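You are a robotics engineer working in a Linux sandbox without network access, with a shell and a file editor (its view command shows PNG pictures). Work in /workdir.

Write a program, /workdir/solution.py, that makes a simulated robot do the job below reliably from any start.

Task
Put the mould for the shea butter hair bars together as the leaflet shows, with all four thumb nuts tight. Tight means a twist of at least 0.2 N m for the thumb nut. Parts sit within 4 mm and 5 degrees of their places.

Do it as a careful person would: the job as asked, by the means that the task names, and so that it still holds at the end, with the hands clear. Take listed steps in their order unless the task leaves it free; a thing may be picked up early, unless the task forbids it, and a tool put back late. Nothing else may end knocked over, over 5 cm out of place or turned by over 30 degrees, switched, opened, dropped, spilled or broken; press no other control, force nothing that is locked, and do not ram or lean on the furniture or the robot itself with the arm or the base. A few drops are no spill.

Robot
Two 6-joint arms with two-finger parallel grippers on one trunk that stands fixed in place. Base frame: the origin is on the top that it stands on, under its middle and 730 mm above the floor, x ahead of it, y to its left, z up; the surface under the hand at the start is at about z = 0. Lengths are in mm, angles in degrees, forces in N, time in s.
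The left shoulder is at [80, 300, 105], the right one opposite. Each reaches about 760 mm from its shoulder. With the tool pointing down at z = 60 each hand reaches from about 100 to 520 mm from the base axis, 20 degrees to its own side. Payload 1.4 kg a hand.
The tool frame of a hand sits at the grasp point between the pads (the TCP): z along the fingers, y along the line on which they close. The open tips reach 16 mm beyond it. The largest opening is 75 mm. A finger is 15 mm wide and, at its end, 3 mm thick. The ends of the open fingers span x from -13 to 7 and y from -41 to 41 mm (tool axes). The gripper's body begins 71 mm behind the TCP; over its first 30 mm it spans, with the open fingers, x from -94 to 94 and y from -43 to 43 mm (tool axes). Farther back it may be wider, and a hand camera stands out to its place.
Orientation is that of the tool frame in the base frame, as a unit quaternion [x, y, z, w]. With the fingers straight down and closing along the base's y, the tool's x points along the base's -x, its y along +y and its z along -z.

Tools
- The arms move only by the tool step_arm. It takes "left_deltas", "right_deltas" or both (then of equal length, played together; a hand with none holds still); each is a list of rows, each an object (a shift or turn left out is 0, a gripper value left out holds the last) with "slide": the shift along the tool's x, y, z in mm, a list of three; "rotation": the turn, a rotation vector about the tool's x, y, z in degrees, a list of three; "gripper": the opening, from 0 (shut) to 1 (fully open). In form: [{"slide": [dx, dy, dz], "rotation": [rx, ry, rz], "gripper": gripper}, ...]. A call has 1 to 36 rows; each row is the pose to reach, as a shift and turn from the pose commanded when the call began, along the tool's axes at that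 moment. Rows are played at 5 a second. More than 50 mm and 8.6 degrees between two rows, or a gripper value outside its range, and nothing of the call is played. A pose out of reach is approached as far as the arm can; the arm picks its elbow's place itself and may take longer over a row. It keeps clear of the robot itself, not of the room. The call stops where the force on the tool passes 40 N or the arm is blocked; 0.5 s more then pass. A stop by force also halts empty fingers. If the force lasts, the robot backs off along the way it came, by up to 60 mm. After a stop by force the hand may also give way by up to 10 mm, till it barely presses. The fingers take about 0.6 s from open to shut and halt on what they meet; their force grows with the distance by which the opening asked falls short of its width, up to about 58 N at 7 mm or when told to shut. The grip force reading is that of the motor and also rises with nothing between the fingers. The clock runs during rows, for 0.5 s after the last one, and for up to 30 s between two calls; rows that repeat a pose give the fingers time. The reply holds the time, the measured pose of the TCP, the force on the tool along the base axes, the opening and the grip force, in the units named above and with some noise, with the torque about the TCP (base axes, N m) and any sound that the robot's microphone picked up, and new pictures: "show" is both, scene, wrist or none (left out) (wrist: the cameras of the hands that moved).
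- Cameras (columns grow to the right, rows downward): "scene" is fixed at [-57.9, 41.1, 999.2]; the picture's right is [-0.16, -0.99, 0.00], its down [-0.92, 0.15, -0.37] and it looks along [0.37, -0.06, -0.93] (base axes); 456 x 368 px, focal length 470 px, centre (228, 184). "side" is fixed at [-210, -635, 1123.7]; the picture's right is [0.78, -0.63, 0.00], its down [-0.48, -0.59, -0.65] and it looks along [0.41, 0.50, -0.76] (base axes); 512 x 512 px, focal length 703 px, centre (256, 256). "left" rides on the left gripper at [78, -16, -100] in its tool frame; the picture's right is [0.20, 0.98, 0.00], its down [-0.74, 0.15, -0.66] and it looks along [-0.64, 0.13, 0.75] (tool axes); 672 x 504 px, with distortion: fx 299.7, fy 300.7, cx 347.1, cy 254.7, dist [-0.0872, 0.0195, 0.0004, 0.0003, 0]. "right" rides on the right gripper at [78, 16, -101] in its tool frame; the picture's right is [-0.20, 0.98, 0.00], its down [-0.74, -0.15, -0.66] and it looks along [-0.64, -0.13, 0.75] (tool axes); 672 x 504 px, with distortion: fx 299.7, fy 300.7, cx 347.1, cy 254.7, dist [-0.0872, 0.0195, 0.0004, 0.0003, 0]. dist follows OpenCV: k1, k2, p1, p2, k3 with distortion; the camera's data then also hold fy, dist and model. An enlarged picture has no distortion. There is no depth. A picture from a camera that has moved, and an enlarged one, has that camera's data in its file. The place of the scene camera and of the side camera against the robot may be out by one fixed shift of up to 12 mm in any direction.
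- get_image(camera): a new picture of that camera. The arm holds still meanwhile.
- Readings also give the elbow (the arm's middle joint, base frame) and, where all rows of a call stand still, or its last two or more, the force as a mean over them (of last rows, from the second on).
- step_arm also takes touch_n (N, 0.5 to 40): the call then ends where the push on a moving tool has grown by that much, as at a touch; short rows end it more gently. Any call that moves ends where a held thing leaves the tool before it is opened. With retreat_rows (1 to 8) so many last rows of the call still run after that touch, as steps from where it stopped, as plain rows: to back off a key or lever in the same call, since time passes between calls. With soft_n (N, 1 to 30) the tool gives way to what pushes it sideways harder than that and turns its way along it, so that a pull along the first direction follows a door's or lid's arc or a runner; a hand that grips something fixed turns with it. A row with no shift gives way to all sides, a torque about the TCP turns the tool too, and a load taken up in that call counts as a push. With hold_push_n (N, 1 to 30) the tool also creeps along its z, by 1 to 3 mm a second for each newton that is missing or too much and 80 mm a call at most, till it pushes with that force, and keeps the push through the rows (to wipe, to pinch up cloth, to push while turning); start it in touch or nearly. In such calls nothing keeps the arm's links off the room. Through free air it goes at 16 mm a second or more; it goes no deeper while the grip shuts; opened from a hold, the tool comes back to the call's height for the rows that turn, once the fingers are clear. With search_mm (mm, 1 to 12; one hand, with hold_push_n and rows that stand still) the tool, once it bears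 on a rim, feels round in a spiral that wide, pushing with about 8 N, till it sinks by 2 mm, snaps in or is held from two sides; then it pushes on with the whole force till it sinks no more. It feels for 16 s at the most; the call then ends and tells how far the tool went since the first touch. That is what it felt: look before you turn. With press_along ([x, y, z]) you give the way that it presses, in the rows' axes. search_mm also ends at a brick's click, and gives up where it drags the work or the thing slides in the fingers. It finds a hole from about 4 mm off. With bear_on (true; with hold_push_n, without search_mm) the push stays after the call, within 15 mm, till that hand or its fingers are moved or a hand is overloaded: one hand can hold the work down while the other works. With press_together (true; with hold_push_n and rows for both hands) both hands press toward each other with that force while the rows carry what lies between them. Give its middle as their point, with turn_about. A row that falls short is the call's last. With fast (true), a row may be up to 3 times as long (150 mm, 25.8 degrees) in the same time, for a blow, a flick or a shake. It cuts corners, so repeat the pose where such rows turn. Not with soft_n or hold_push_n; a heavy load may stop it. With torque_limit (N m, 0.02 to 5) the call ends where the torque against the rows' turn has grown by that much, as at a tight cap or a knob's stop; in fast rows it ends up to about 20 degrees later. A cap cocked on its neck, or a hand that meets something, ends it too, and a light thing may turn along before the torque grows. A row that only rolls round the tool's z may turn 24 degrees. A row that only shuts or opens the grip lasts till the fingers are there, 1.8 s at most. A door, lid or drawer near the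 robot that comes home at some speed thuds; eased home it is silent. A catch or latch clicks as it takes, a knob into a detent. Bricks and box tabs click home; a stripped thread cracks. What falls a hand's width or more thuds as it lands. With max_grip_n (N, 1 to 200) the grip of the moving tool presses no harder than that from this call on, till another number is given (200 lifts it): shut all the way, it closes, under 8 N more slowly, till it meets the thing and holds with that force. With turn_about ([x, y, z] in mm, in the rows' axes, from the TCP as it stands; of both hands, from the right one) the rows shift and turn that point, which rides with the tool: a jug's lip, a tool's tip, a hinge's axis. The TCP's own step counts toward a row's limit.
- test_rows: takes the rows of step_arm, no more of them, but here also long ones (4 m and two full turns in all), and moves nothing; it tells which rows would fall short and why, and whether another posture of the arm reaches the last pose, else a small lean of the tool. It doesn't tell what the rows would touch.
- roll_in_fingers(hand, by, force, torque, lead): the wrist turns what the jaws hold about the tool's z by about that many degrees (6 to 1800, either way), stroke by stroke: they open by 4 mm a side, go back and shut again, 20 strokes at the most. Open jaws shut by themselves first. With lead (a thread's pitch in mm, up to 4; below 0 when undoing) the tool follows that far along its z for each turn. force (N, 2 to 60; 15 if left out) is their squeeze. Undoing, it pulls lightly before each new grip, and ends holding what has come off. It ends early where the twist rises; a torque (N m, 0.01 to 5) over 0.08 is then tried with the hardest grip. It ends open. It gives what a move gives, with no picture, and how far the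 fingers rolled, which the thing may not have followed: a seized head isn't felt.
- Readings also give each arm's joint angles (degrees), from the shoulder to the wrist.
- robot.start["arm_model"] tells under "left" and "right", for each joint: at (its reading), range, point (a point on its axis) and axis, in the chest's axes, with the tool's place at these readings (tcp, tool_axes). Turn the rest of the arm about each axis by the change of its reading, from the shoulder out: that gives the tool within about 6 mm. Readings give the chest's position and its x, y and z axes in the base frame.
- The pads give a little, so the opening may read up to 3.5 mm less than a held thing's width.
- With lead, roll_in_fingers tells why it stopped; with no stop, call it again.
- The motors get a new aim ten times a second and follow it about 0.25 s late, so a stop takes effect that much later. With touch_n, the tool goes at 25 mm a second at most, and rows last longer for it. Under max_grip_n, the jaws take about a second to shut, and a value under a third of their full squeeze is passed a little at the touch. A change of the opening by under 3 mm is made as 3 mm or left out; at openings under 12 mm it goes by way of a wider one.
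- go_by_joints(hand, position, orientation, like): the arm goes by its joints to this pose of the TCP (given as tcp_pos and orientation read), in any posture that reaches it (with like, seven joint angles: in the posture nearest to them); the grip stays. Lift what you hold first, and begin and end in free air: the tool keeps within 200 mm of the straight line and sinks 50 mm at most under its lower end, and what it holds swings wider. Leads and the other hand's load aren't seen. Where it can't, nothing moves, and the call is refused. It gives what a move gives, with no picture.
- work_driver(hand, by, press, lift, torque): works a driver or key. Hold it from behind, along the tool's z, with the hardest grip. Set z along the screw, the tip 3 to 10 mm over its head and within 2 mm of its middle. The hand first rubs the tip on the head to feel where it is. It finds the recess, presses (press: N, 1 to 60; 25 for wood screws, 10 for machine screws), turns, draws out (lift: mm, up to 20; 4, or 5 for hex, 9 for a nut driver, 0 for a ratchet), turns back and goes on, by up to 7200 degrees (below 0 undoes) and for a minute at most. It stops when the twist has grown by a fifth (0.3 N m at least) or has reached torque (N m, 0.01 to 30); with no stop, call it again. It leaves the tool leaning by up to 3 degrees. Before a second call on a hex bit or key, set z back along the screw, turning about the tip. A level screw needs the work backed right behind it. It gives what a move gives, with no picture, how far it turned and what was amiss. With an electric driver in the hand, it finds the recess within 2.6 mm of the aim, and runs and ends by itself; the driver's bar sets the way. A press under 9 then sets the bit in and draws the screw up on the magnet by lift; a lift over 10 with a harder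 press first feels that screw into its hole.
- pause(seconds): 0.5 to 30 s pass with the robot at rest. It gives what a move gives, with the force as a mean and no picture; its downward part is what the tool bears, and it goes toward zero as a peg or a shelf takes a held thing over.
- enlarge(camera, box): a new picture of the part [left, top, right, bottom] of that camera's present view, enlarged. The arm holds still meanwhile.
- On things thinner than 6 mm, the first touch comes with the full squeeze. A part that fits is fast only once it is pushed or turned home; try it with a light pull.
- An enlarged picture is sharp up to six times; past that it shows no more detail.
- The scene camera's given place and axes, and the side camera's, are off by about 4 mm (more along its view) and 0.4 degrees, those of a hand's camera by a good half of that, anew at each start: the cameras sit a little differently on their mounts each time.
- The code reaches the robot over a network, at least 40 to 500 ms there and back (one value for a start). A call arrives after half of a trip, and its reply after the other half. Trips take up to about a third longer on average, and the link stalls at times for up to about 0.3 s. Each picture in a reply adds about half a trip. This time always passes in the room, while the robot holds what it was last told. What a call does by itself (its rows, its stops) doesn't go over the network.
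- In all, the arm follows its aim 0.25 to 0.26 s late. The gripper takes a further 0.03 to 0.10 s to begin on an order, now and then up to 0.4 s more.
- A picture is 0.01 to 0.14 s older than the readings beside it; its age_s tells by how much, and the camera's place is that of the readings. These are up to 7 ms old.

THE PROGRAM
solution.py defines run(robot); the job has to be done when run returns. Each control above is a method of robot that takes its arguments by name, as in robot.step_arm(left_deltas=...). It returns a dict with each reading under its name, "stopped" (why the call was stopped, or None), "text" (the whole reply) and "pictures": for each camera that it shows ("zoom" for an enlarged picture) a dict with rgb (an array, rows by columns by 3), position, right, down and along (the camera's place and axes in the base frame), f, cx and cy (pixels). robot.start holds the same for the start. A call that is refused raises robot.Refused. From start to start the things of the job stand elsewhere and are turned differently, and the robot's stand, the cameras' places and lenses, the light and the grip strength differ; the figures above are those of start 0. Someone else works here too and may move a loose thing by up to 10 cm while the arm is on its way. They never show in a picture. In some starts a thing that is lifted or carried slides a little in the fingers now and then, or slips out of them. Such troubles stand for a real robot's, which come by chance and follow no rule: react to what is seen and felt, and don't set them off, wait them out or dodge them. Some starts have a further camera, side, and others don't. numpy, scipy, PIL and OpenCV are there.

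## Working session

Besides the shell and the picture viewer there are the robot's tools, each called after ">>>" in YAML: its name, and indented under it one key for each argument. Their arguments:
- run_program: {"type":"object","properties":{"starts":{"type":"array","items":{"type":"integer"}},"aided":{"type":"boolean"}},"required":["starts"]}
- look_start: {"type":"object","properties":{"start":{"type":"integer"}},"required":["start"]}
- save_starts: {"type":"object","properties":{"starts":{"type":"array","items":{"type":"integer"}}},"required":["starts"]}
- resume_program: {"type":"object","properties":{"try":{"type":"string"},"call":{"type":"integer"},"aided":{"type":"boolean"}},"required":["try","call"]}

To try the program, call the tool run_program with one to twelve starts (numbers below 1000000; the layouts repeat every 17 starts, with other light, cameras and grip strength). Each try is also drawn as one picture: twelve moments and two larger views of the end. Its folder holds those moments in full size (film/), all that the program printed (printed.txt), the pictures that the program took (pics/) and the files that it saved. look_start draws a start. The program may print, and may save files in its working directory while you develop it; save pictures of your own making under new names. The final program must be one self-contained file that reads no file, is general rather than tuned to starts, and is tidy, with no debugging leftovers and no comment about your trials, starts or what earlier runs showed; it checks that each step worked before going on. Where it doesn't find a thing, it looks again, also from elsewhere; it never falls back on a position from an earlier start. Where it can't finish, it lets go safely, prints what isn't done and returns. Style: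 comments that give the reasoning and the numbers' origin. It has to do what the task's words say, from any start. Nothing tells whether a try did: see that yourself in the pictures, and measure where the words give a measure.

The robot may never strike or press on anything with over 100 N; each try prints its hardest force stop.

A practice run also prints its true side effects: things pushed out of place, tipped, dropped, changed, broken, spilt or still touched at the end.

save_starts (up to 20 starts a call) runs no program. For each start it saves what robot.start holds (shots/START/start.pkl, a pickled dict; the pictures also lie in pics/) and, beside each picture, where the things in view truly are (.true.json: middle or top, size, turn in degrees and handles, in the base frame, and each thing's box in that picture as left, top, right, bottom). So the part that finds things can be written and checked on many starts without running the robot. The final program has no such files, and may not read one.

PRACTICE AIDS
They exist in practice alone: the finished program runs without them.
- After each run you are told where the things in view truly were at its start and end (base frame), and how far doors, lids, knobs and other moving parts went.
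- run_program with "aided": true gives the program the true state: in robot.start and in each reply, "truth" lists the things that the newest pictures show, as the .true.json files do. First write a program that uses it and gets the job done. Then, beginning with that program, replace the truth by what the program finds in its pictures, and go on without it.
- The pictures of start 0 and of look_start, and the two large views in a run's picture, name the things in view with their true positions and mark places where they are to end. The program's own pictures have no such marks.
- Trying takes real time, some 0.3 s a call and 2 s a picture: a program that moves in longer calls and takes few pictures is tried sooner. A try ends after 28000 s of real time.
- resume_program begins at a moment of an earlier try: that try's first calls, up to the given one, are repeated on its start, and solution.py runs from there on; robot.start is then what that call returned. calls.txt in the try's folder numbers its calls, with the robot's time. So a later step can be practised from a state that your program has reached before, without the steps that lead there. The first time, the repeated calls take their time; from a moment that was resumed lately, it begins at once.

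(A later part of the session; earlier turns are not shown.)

>>> run_program:
  starts: [102,104,105,106,109,111,115,116,118]

```text
start 102: the program ran to its end; ended at 1792 s after 787 calls; force stops 0; side effects: none; picture: runs/016_start102/film.png
truly, at the start (base frame, mm): long mould wall middle [338.0, 268.0, 23.0], turned 92.0 degrees; mould end wall middle [361.0, -300.0, 28.0], turned -114.0 degrees; clamp bar middle [133.0, -36.0, 7.0], turned 103.0 degrees; long mould wall middle [398.0, 288.0, 23.0], turned 88.0 degrees; mould end wall middle [394.0, -314.0, 28.0], turned -114.0 degrees; clamp bar middle [192.0, 126.0, 7.0], turned -89.0 degrees; long divider middle [427.0, -329.0, 27.0], turned -114.0 degrees; cross divider middle [262.0, -256.0, 35.0], turned -114.0 degrees; cross divider middle [295.0, -271.0, 35.0], turned -114.0 degrees; cross divider middle [328.0, -285.0, 35.0], turned -114.0 degrees; thumb nut middle [92.0, 75.0, 8.0], turned -82.0 degrees; thumb nut middle [225.0, 357.0, 8.0], turned 3.0 degrees; thumb nut middle [450.0, 322.0, 8.0], turned -56.0 degrees; thumb nut middle [244.0, 305.0, 8.0], turned 145.0 degrees; slotted block middle [345.0, -293.0, 8.0], turned -24.0 degrees; small hair roller middle [385.0, -531.0, 31.0], turned -180.0 degrees
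truly, at the end (base frame, mm): long mould wall middle [245.0, -19.0, 36.0], turned 90.0 degrees; mould end wall middle [299.0, -103.0, 37.0], turned 180.0 degrees; clamp bar middle [301.0, -115.0, 66.0], turned 0.0 degrees; long mould wall middle [355.0, -19.0, 36.0], turned -90.0 degrees; mould end wall middle [299.0, 65.0, 37.0], turned 0.0 degrees; clamp bar middle [301.0, 78.0, 66.0], turned 0.0 degrees; long divider middle [299.0, -19.0, 36.0], turned -90.0 degrees; cross divider middle [299.0, -19.0, 44.0], turned 180.0 degrees; cross divider middle [299.0, -59.0, 44.0], turned 180.0 degrees; cross divider middle [299.0, 22.0, 44.0], turned 180.0 degrees; thumb nut middle [246.0, -116.0, 80.0], turned -28.0 degrees; thumb nut middle [245.0, 78.0, 80.0], turned 9.0 degrees; thumb nut middle [356.0, -116.0, 80.0], turned 8.0 degrees; thumb nut middle [355.0, 78.0, 80.0], turned 174.0 degrees; slotted block middle [345.0, -293.0, 8.0], turned -24.0 degrees; small hair roller middle [385.0, -531.0, 31.0], turned -180.0 degrees
the mould is together and its four nuts are tight
calls 787 time 1791.5 cpu 136

start 104: the program ran to its end; ended at 1845 s after 830 calls; force stops 0; side effects: none; picture: runs/016_start104/film.png
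truly, at the start (base frame, mm): long mould wall middle [446.0, 715.0, 23.0], turned 81.0 degrees; mould end wall middle [257.0, 99.0, 28.0], turned -92.0 degrees; clamp bar middle [192.0, 757.0, 7.0], turned 161.0 degrees; long mould wall middle [185.0, 592.0, 23.0], turned -1.0 degrees; mould end wall middle [293.0, 98.0, 28.0], turned -92.0 degrees; clamp bar middle [141.0, 522.0, 7.0], turned 165.0 degrees; long divider middle [329.0, 97.0, 27.0], turned -92.0 degrees; cross divider middle [149.0, 102.0, 35.0], turned -92.0 degrees; cross divider middle [185.0, 101.0, 35.0], turned -92.0 degrees; cross divider middle [221.0, 100.0, 35.0], turned -92.0 degrees; thumb nut middle [185.0, 391.0, 8.0], turned -126.0 degrees; thumb nut middle [16.0, 736.0, 8.0], turned -3.0 degrees; thumb nut middle [374.0, 693.0, 8.0], turned 116.0 degrees; thumb nut middle [296.0, 812.0, 8.0], turned -65.0 degrees; medium hair roller middle [385.0, -267.0, 31.0], turned -180.0 degrees; small hair roller middle [385.0, -335.0, 31.0], turned -180.0 degrees
truly, at the end (base frame, mm): long mould wall middle [215.0, 354.0, 36.0], turned 87.0 degrees; mould end wall middle [274.0, 435.0, 37.0], turned -3.0 degrees; clamp bar middle [264.0, 255.0, 66.0], turned -3.0 degrees; long mould wall middle [325.0, 349.0, 37.0], turned -93.0 degrees; mould end wall middle [265.0, 268.0, 37.0], turned 177.0 degrees; clamp bar middle [275.0, 448.0, 66.0], turned 176.0 degrees; long divider middle [269.0, 351.0, 36.0], turned 87.0 degrees; cross divider middle [269.0, 351.0, 44.0], turned -3.0 degrees; cross divider middle [267.0, 310.0, 44.0], turned -3.0 degrees; cross divider middle [271.0, 392.0, 44.0], turned -3.0 degrees; thumb nut middle [221.0, 452.0, 80.0], turned 159.0 degrees; thumb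 nut middle [331.0, 446.0, 80.0], turned 13.0 degrees; thumb nut middle [210.0, 258.0, 80.0], turned -110.0 degrees; thumb nut middle [296.0, 812.0, 8.0], turned -65.0 degrees; medium hair roller middle [319.0, -199.0, 31.0], turned -180.0 degrees; large hair roller middle [385.0, -199.0, 31.0], turned 180.0 degrees
the fingers did not get down beside the nut; trying again
the nut does not show over the mould; trying again
the nut cannot be held straight over its place; trying again
the fingers did not get down beside the nut; trying again
the nut is not where it was; trying again
the nut is not where it was; trying again
the nut is not where it was; trying again
the nut is not where it was; trying again
the nut is not where it was; trying again
the nut is not where it was; trying again
the nut is not where it was; trying again
the nut is not where it was; trying again
too many troubles with the thumb nut
not done: 1 x thumb nut
calls 830 time 1845.2 cpu 139

start 105: the program ran to its end; ended at 1798 s after 955 calls; force stops 0; side effects: none; picture: runs/016_start105/film.png
truly, at the start (base frame, mm): long mould wall middle [399.0, 153.0, 23.0], turned -95.0 degrees; mould end wall middle [260.0, -358.0, 28.0], turned -85.0 degrees; clamp bar middle [121.0, -146.0, 7.0], turned 167.0 degrees; long mould wall middle [469.0, 149.0, 23.0], turned -84.0 degrees; mould end wall middle [296.0, -355.0, 28.0], turned -85.0 degrees; clamp bar middle [157.0, 83.0, 7.0], turned 81.0 degrees; long divider middle [332.0, -351.0, 27.0], turned -85.0 degrees; cross divider middle [152.0, -368.0, 35.0], turned -85.0 degrees; cross divider middle [188.0, -365.0, 35.0], turned -85.0 degrees; cross divider middle [224.0, -361.0, 35.0], turned -85.0 degrees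; thumb nut middle [420.0, -39.0, 8.0], turned -169.0 degrees; thumb nut middle [260.0, 183.0, 8.0], turned -11.0 degrees; thumb nut middle [324.0, 128.0, 8.0], turned -89.0 degrees; thumb nut middle [265.0, 88.0, 8.0], turned 133.0 degrees; leaflet middle [584.0, -223.0, 133.0], turned -86.0 degrees; slotted block middle [242.0, -360.0, 8.0], turned 5.0 degrees
truly, at the end (base frame, mm): long mould wall middle [246.0, -120.0, 36.0], turned 89.0 degrees; mould end wall middle [299.0, -205.0, 37.0], turned 179.0 degrees; clamp bar middle [300.0, -217.0, 66.0], turned 179.0 degrees; long mould wall middle [357.0, -122.0, 36.0], turned -91.0 degrees; mould end wall middle [302.0, -37.0, 37.0], turned -1.0 degrees; clamp bar middle [303.0, -25.0, 66.0], turned 179.0 degrees; long divider middle [300.0, -121.0, 36.0], turned 89.0 degrees; cross divider middle [299.0, -162.0, 44.0], turned -1.0 degrees; cross divider middle [301.0, -121.0, 44.0], turned -1.0 degrees; cross divider middle [301.0, -80.0, 44.0], turned -1.0 degrees; thumb nut middle [359.0, -25.0, 80.0], turned -45.0 degrees; thumb nut middle [245.0, -217.0, 80.0], turned 43.0 degrees; thumb nut middle [249.0, -23.0, 80.0], turned -25.0 degrees; thumb nut middle [355.0, -219.0, 80.0], turned 127.0 degrees; large hair roller middle [319.0, -631.0, 31.0], turned -180.0 degrees; small hair roller middle [385.0, -631.0, 31.0], turned -180.0 degrees
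the nut cannot be held straight over its place; trying again
the mould is together and its four nuts are tight
calls 955 time 1798.3 cpu 180

start 106: the program ran to its end; ended at 1234 s after 584 calls; force stops 14, the hardest at 48 N; side effects: none; picture: runs/016_start106/film.png
truly, at the start (base frame, mm): long mould wall middle [362.0, 452.0, 23.0], turned 81.0 degrees; mould end wall middle [279.0, -114.0, 28.0], turned -67.0 degrees; clamp bar middle [539.0, 485.0, 7.0], turned 79.0 degrees; long mould wall middle [431.0, 143.0, 23.0], turned -76.0 degrees; mould end wall middle [312.0, -99.0, 28.0], turned -67.0 degrees; clamp bar middle [296.0, 420.0, 7.0], turned -89.0 degrees; long divider middle [345.0, -85.0, 27.0], turned -67.0 degrees; cross divider middle [179.0, -156.0, 35.0], turned -67.0 degrees; cross divider middle [213.0, -142.0, 35.0], turned -67.0 degrees; cross divider middle [246.0, -128.0, 35.0], turned -67.0 degrees; thumb nut middle [165.0, 441.0, 8.0], turned -130.0 degrees; thumb nut middle [67.0, 424.0, 8.0], turned -21.0 degrees; thumb nut middle [131.0, 184.0, 8.0], turned -83.0 degrees; thumb nut middle [26.0, 564.0, 8.0], turned -157.0 degrees; small hair roller middle [385.0, -331.0, 31.0], turned -180.0 degrees; large hair roller middle [319.0, -331.0, 31.0], turned -180.0 degrees
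truly, at the end (base frame, mm): long mould wall middle [242.0, 168.0, 37.0], turned -35.0 degrees; mould end wall middle [142.0, 170.0, 37.0], turned 54.0 degrees; clamp bar middle [291.0, 66.0, 66.0], turned 54.0 degrees; long mould wall middle [179.0, 78.0, 37.0], turned 145.0 degrees; mould end wall middle [279.0, 73.0, 37.0], turned -125.0 degrees; clamp bar middle [133.0, 180.0, 66.0], turned -126.0 degrees; long divider middle [211.0, 122.0, 36.0], turned -36.0 degrees; cross divider middle [211.0, 122.0, 44.0], turned 54.0 degrees; cross divider middle [244.0, 98.0, 44.0], turned 54.0 degrees; cross divider middle [177.0, 146.0, 44.0], turned 54.0 degrees; thumb nut middle [101.0, 134.0, 86.0], turned 156.0 degrees; thumb nut middle [67.0, 424.0, 8.0], turned -21.0 degrees; thumb nut middle [259.0, 22.0, 80.0], turned 29.0 degrees; thumb nut middle [26.0, 564.0, 8.0], turned -157.0 degrees; mould base middle [212.0, 123.0, 40.0], turned -35.0 degrees; small hair roller middle [385.0, -331.0, 31.0], turned -180.0 degrees
; the commanded pose is now the measured one; trying again
the left arm stopped: stopped in row 12 (left hand): the force on the tool passed its limit at 47 N (the readings are from after the stop); the commanded pose is now the measured one; trying again
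the left arm stopped: stopped in row 11 (left hand): the force on the tool passed its limit at 47 N (the readings are from after the stop); the commanded pose is now the measured one; trying again
the left arm stopped: stopped in row 12 (left hand): the force on the tool passed its limit at 47 N (the readings are from after the stop); the commanded pose is now the measured one; trying again
the left arm stopped: stopped in row 12 (left hand): the force on the tool passed its limit at 48 N (the readings are from after the stop); the commanded pose is now the measured one; trying again
the left arm stopped: stopped in row 12 (left hand): the force on the tool passed its limit at 46 N (the readings are from after the stop); the commanded pose is now the measured one; trying again
the left arm stopped: stopped in row 12 (left hand): the force on the tool passed its limit at 47 N (the readings are from after the stop); the commanded pose is now the measured one; trying again
the left arm stopped: stopped in row 12 (left hand): the force on the tool passed its limit at 47 N (the readings are from after the stop); the commanded pose is now the measured one; trying again
the left arm stopped: stopped in row 12 (left hand): the force on the tool passed its limit at 48 N (the readings are from after the stop); the commanded pose is now the measured one; trying again
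the left arm stopped: stopped in row 13 (left hand): the force on the tool passed its limit at 44 N (the readings are from after the stop); the commanded pose is now the measured one; trying again
the left arm stopped: stopped in row 12 (left hand): the force on the tool passed its limit at 45 N (the readings are from after the stop); the commanded pose is now the measured one; trying again
the left arm stopped: stopped in row 13 (left hand): the force on the tool passed its limit at 47 N (the readings are from after the stop); the commanded pose is now the measured one; trying again
too many troubles with the thumb nut
the left arm stopped: stopped in row 12 (left hand): the force on the tool passed its limit at 45 N (the readings are from after the stop); the commanded pose is now the measured one
not done: 3 x thumb nut
calls 584 time 1234.2 cpu 106

start 109: the program ran to its end; ended at 1617 s after 774 calls; force stops 0; side effects: none; picture: runs/016_start109/film.png
truly, at the start (base frame, mm): long mould wall middle [351.0, 190.0, 23.0], turned -96.0 degrees; mould end wall middle [341.0, -318.0, 28.0], turned -88.0 degrees; clamp bar middle [78.0, 128.0, 7.0], turned -121.0 degrees; long mould wall middle [401.0, 195.0, 23.0], turned 90.0 degrees; mould end wall middle [377.0, -316.0, 28.0], turned -88.0 degrees; clamp bar middle [190.0, 277.0, 7.0], turned -106.0 degrees; long divider middle [413.0, -315.0, 27.0], turned -88.0 degrees; cross divider middle [233.0, -322.0, 35.0], turned -88.0 degrees; cross divider middle [269.0, -320.0, 35.0], turned -88.0 degrees; cross divider middle [305.0, -319.0, 35.0], turned -88.0 degrees; thumb nut middle [502.0, 112.0, 8.0], turned 90.0 degrees; thumb nut middle [232.0, 118.0, 8.0], turned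 -175.0 degrees; thumb nut middle [144.0, -142.0, 8.0], turned 21.0 degrees; thumb nut middle [484.0, 197.0, 8.0], turned 144.0 degrees; slotted block middle [323.0, -318.0, 8.0], turned 2.0 degrees; leaflet middle [581.0, -137.0, 133.0], turned -87.0 degrees
truly, at the end (base frame, mm): long mould wall middle [356.0, -70.0, 36.0], turned -90.0 degrees; mould end wall middle [299.0, -154.0, 37.0], turned 180.0 degrees; clamp bar middle [302.0, 27.0, 66.0], turned 0.0 degrees; long mould wall middle [246.0, -70.0, 36.0], turned 90.0 degrees; mould end wall middle [301.0, 13.0, 37.0], turned 0.0 degrees; clamp bar middle [301.0, -167.0, 66.0], turned 0.0 degrees; long divider middle [300.0, -71.0, 36.0], turned 89.0 degrees; cross divider middle [300.0, -71.0, 44.0], turned 0.0 degrees; cross divider middle [299.0, -112.0, 44.0], turned 0.0 degrees; cross divider middle [300.0, -30.0, 44.0], turned 0.0 degrees; thumb nut middle [246.0, 27.0, 80.0], turned 36.0 degrees; thumb nut middle [357.0, -166.0, 80.0], turned 159.0 degrees; thumb nut middle [247.0, -167.0, 80.0], turned 109.0 degrees; thumb nut middle [356.0, 28.0, 80.0], turned -164.0 degrees; slotted block middle [323.0, -318.0, 8.0], turned 2.0 degrees; large hair roller middle [319.0, -581.0, 31.0], turned -180.0 degrees
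the mould is together and its four nuts are tight
calls 774 time 1617.1 cpu 143

start 111: the program ran to its end; ended at 499 s after 234 calls; force stops 0; side effects: none; picture: runs/016_start111/film.png
truly, at the start (base frame, mm): long mould wall middle [195.0, 760.0, 23.0], turned 6.0 degrees; mould end wall middle [346.0, 5.0, 28.0], turned -86.0 degrees; clamp bar middle [384.0, 483.0, 7.0], turned 79.0 degrees; long mould wall middle [157.0, 422.0, 23.0], turned -103.0 degrees; mould end wall middle [382.0, 8.0, 28.0], turned -86.0 degrees; clamp bar middle [459.0, 496.0, 7.0], turned 96.0 degrees; long divider middle [418.0, 10.0, 27.0], turned -86.0 degrees; cross divider middle [238.0, -3.0, 35.0], turned -86.0 degrees; cross divider middle [274.0, 0.0, 35.0], turned -86.0 degrees; cross divider middle [310.0, 3.0, 35.0], turned -86.0 degrees; thumb nut middle [243.0, 615.0, 8.0], turned 111.0 degrees; thumb nut middle [80.0, 508.0, 8.0], turned 164.0 degrees; thumb nut middle [143.0, 581.0, 8.0], turned -179.0 degrees; thumb nut middle [368.0, 599.0, 8.0], turned 108.0 degrees; large hair roller middle [385.0, -299.0, 31.0], turned 180.0 degrees; small hair roller middle [385.0, -231.0, 31.0], turned -180.0 degrees
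truly, at the end (base frame, mm): long mould wall middle [245.0, 281.0, 37.0], turned 90.0 degrees; mould end wall middle [298.0, 196.0, 37.0], turned 180.0 degrees; clamp bar middle [384.0, 483.0, 7.0], turned 79.0 degrees; long mould wall middle [355.0, 280.0, 37.0], turned -90.0 degrees; mould end wall middle [298.0, 365.0, 37.0], turned 0.0 degrees; clamp bar middle [459.0, 496.0, 7.0], turned 96.0 degrees; long divider middle [298.0, 279.0, 36.0], turned -90.0 degrees; cross divider middle [238.0, -3.0, 35.0], turned -86.0 degrees; cross divider middle [274.0, 0.0, 35.0], turned -86.0 degrees; cross divider middle [310.0, 3.0, 35.0], turned -86.0 degrees; thumb nut middle [243.0, 615.0, 8.0], turned 111.0 degrees; thumb nut middle [80.0, 508.0, 8.0], turned 164.0 degrees; thumb nut middle [143.0, 581.0, 8.0], turned -179.0 degrees; thumb nut middle [368.0, 599.0, 8.0], turned 108.0 degrees; small hair roller middle [385.0, -231.0, 31.0], turned -180.0 degrees; large hair roller middle [319.0, -231.0, 31.0], turned -180.0 degrees
the wall is not where it was; trying again
the long does not sit in its place; trying again
no hand can bring the long to its place; trying again
no hand can bring the long to its place; trying again
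no hand can bring the long to its place; trying again
no hand can bring the long to its place; trying again
no hand can bring the long to its place; trying again
no hand can bring the long to its place; trying again
no hand can bring the long to its place; trying again
no hand can bring the long to its place; trying again
no hand can bring the long to its place; trying again
too many troubles with the long divider
not done: 1 x long divider, 3 x cross divider, 2 x clamp bar, 4 x thumb nut
calls 234 time 499.0 cpu 38

start 115: the program ran to its end; ended at 345 s after 191 calls; force stops 0; side effects: none; picture: runs/016_start115/film.png
truly, at the start (base frame, mm): long mould wall middle [324.0, 543.0, 23.0], turned -90.0 degrees; mould end wall middle [229.0, 37.0, 28.0], turned -82.0 degrees; clamp bar middle [113.0, 459.0, 7.0], turned 159.0 degrees; long mould wall middle [405.0, 548.0, 23.0], turned -95.0 degrees; mould end wall middle [264.0, 42.0, 28.0], turned -82.0 degrees; clamp bar middle [248.0, 486.0, 7.0], turned -65.0 degrees; long divider middle [300.0, 47.0, 27.0], turned -82.0 degrees; cross divider middle [122.0, 22.0, 35.0], turned -82.0 degrees; cross divider middle [157.0, 27.0, 35.0], turned -82.0 degrees; cross divider middle [193.0, 32.0, 35.0], turned -82.0 degrees; thumb nut middle [233.0, 603.0, 8.0], turned -58.0 degrees; thumb nut middle [307.0, 711.0, 8.0], turned 128.0 degrees; thumb nut middle [194.0, 383.0, 8.0], turned 146.0 degrees; thumb nut middle [136.0, 594.0, 8.0], turned -76.0 degrees; large hair roller middle [385.0, -299.0, 31.0], turned 180.0 degrees; small hair roller middle [385.0, -231.0, 31.0], turned -180.0 degrees
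truly, at the end (base frame, mm): long mould wall middle [355.0, 280.0, 37.0], turned -90.0 degrees; mould end wall middle [299.0, 364.0, 37.0], turned 0.0 degrees; clamp bar middle [113.0, 459.0, 7.0], turned 159.0 degrees; long mould wall middle [245.0, 280.0, 37.0], turned 90.0 degrees; mould end wall middle [301.0, 196.0, 37.0], turned 180.0 degrees; clamp bar middle [248.0, 486.0, 7.0], turned -65.0 degrees; long divider middle [300.0, 280.0, 36.0], turned -89.0 degrees; cross divider middle [122.0, 22.0, 35.0], turned -82.0 degrees; cross divider middle [157.0, 27.0, 35.0], turned -82.0 degrees; cross divider middle [193.0, 32.0, 35.0], turned -82.0 degrees; thumb nut middle [233.0, 603.0, 8.0], turned -58.0 degrees; thumb nut middle [307.0, 711.0, 8.0], turned 128.0 degrees; thumb nut middle [194.0, 383.0, 8.0], turned 146.0 degrees; thumb nut middle [136.0, 594.0, 8.0], turned -76.0 degrees; mould base middle [301.0, 280.0, 40.0], turned -90.0 degrees; leaflet middle [551.0, 397.0, 133.0], turned -90.0 degrees
               ~~~~~~~~~~~~~^^^^^^^^^^^^^^^^^^^^^^^^^^^^^^^^^^^^^^^^^^^^^^^^^^^^^^^^^^^
    u, s, vh = gufunc(a, signature=signature)
               ~~~~~~^^^^^^^^^^^^^^^^^^^^^^^^
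    raise LinAlgError("SVD did not converge")
numpy.linalg.LinAlgError: SVD did not converge

calls 191 time 343.9 cpu 31

start 116: the program ran to its end; ended at 2038 s after 1730 calls; force stops 0; side effects: none; picture: runs/016_start116/film.png
truly, at the start (base frame, mm): long mould wall middle [334.0, 337.0, 23.0], turned -88.0 degrees; mould end wall middle [342.0, -231.0, 28.0], turned -115.0 degrees; clamp bar middle [208.0, 278.0, 7.0], turned 60.0 degrees; long mould wall middle [394.0, 327.0, 23.0], turned 92.0 degrees; mould end wall middle [374.0, -246.0, 28.0], turned -115.0 degrees; clamp bar middle [214.0, 395.0, 7.0], turned -174.0 degrees; long divider middle [407.0, -261.0, 27.0], turned -115.0 degrees; cross divider middle [244.0, -185.0, 35.0], turned -115.0 degrees; cross divider middle [277.0, -200.0, 35.0], turned -115.0 degrees; cross divider middle [309.0, -215.0, 35.0], turned -115.0 degrees; thumb nut middle [413.0, 517.0, 8.0], turned 178.0 degrees; thumb nut middle [455.0, 200.0, 8.0], turned -2.0 degrees; thumb nut middle [142.0, 78.0, 8.0], turned 176.0 degrees; thumb nut middle [-18.0, 172.0, 8.0], turned 94.0 degrees; slotted block middle [326.0, -223.0, 8.0], turned -25.0 degrees; small hair roller middle [385.0, -431.0, 31.0], turned -180.0 degrees
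truly, at the end (base frame, mm): long mould wall middle [246.0, 79.0, 36.0], turned 91.0 degrees; mould end wall middle [302.0, -5.0, 37.0], turned -179.0 degrees; clamp bar middle [303.0, -17.0, 66.0], turned -179.0 degrees; long mould wall middle [357.0, 80.0, 37.0], turned -89.0 degrees; mould end wall middle [300.0, 164.0, 37.0], turned 1.0 degrees; clamp bar middle [301.0, 176.0, 66.0], turned -180.0 degrees; long divider middle [301.0, 80.0, 36.0], turned -89.0 degrees; cross divider middle [300.0, 121.0, 44.0], turned 1.0 degrees; cross divider middle [301.0, 39.0, 44.0], turned -179.0 degrees; cross divider middle [300.0, 80.0, 44.0], turned -179.0 degrees; thumb nut middle [247.0, -17.0, 80.0], turned 163.0 degrees; thumb nut middle [246.0, 177.0, 80.0], turned 120.0 degrees; thumb nut middle [357.0, -16.0, 80.0], turned -127.0 degrees; thumb nut middle [-13.0, 224.0, 8.0], turned -69.0 degrees; slotted block middle [326.0, -223.0, 8.0], turned -25.0 degrees; small hair roller middle [385.0, -431.0, 31.0], turned -180.0 degrees
the end cannot be held straight over its place; trying again
the end cannot be held straight over its place; trying again
the bar is not where it was; trying again
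the left arm stopped: stopped in row 10 (left hand): the held thing left the tool; the commanded pose is now the measured one; trying again
the nut has left the left hand
the left arm stopped: it fell short; trying again
no hand can bring the nut to its place; trying again
no hand can bring the nut to its place; trying again
no hand can bring the nut to its place; trying again
no hand can bring the nut to its place; trying again
no hand can bring the nut to its place; trying again
no hand can bring the nut to its place; trying again
no hand can bring the nut to its place; trying again
no hand can bring the nut to its place; trying again
no hand can bring the nut to its place; trying again
no hand can bring the nut to its place; trying again
no hand can bring the nut to its place; trying again
too many troubles with the thumb nut
not done: 1 x thumb nut
calls 1730 time 2038.3 cpu 170

start 118: the program ran to its end; ended at 157 s after 67 calls; force stops 0; side effects: none; picture: runs/016_start118/film.png
truly, at the start (base frame, mm): long mould wall middle [450.0, 368.0, 23.0], turned -77.0 degrees; mould end wall middle [269.0, 10.0, 28.0], turned -55.0 degrees; clamp bar middle [163.0, 246.0, 7.0], turned -113.0 degrees; long mould wall middle [374.0, 590.0, 23.0], turned -26.0 degrees; mould end wall middle [299.0, 30.0, 28.0], turned -55.0 degrees; clamp bar middle [36.0, 588.0, 7.0], turned -109.0 degrees; long divider middle [328.0, 51.0, 27.0], turned -55.0 degrees; cross divider middle [180.0, -52.0, 35.0], turned -55.0 degrees; cross divider middle [210.0, -31.0, 35.0], turned -55.0 degrees; cross divider middle [239.0, -11.0, 35.0], turned -55.0 degrees; thumb nut middle [315.0, 446.0, 8.0], turned 153.0 degrees; thumb nut middle [132.0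, 400.0, 8.0], turned -141.0 degrees; thumb nut middle [237.0, 589.0, 8.0], turned -10.0 degrees; thumb nut middle [340.0, 684.0, 8.0], turned -118.0 degrees; large hair roller middle [385.0, -299.0, 31.0], turned 180.0 degrees; small hair roller middle [385.0, -231.0, 31.0], turned -180.0 degrees
truly, at the end (base frame, mm): long mould wall middle [355.0, 280.0, 37.0], turned -90.0 degrees; mould end wall middle [269.0, 10.0, 28.0], turned -55.0 degrees; clamp bar middle [163.0, 246.0, 7.0], turned -113.0 degrees; long mould wall middle [374.0, 590.0, 23.0], turned -26.0 degrees; mould end wall middle [299.0, 30.0, 28.0], turned -55.0 degrees; clamp bar middle [36.0, 588.0, 7.0], turned -109.0 degrees; long divider middle [328.0, 51.0, 27.0], turned -55.0 degrees; cross divider middle [180.0, -52.0, 35.0], turned -55.0 degrees; cross divider middle [210.0, -31.0, 35.0], turned -55.0 degrees; cross divider middle [239.0, -11.0, 35.0], turned -55.0 degrees; thumb nut middle [315.0, 446.0, 8.0], turned 153.0 degrees; thumb nut middle [132.0, 400.0, 8.0], turned -141.0 degrees; thumb nut middle [237.0, 589.0, 8.0], turned -10.0 degrees; thumb nut middle [340.0, 684.0, 8.0], turned -118.0 degrees; mould base middle [301.0, 280.0, 40.0], turned -90.0 degrees; leaflet middle [603.0, 297.0, 133.0], turned -90.0 degrees
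the left arm stopped: stopped in row 9 (left hand): the held thing left the tool; the commanded pose is now the measured one; trying again
the wall has left the left hand
               ~~~~~~~~~~~~~^^^^^^^^^^^^^^^^^^^^^^^^^^^^^^^^^^^^^^^^^^^^^^^^^^^^^^^^^^^
    u, s, vh = gufunc(a, signature=signature)
               ~~~~~~^^^^^^^^^^^^^^^^^^^^^^^^
    raise LinAlgError("SVD did not converge")
numpy.linalg.LinAlgError: SVD did not converge

calls 67 time 156.0 cpu 12
```

```bash
cd /workdir; ls; ls runs | tail -15; wc -l src/*; tail -5 mem.txt; free -m
```

```text
__pycache__
a.txt
an1.py
an10.py
an11.py
an12.py
an13.py
an2.py
an3.py
an4.py
an5.py
an6.py
an7.py
an8.py
an9.py
b.txt
build.sh
bundle.py
bundle2.py
chk.py
crop.py
dev_draw.py
dev_hand.py
dev_head.py
dev_search0.py
devlib.py
edit.py
exp1.py
exp2.py
exp3.py
exp4.py
exp_base.py
layouts.pkl
log11.pkl
m1.py
m2.py
mem.txt
mklay.py
monitor.sh
mont.py
names.py
old
pics
plot.py
r_exp5.py
r_full.py
r_mix.py
r_nut.py
r_survey.py
replay.py
runs
shots
show.py
solution.py
src
start0
t1.py
t10.py
t11.py
t12.py
t13.py
t14.py
t15.py
t16.py
t17.py
t18.py
t19.py
t2.py
t20.py
t3.py
t4.py
t5.py
t6.py
t7.py
t8.py
t9.py
tl.py
v
015_start14
015_start15
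015_start16
015_start5
015_start6
015_start9
016_start102
016_start104
016_start105
016_start106
016_start109
016_start111
016_start115
016_start116
016_start118
   168 src/a_geom.py
   198 src/b_shapes.py
   160 src/c_sight.py
   302 src/d_world.py
   315 src/e_arm.py
   138 src/f_find.py
   165 src/g_plan.py
   193 src/h_survey.py
   517 src/i_job.py
  2156 total
20:24:12 avail 3354 289 17 16 14 4 3 3 3 3 3 2 1 0 
20:25:12 avail 3355 290 17 16 14 4 3 3 3 3 3 2 1 0 
20:26:12 avail 3603 17 16 14 4 3 3 3 2 1 0 0 0 0 
20:27:12 avail 3577 17 13 4 4 3 3 3 3 2 2 1 1 1 
20:28:12 avail 3607 17 13 4 3 3 3 2 1 0 0 0 0 0 
               total        used        free      shared  buff/cache   available
Mem:            3984         347        3140          13         743        3637
Swap:              0           0           0
```

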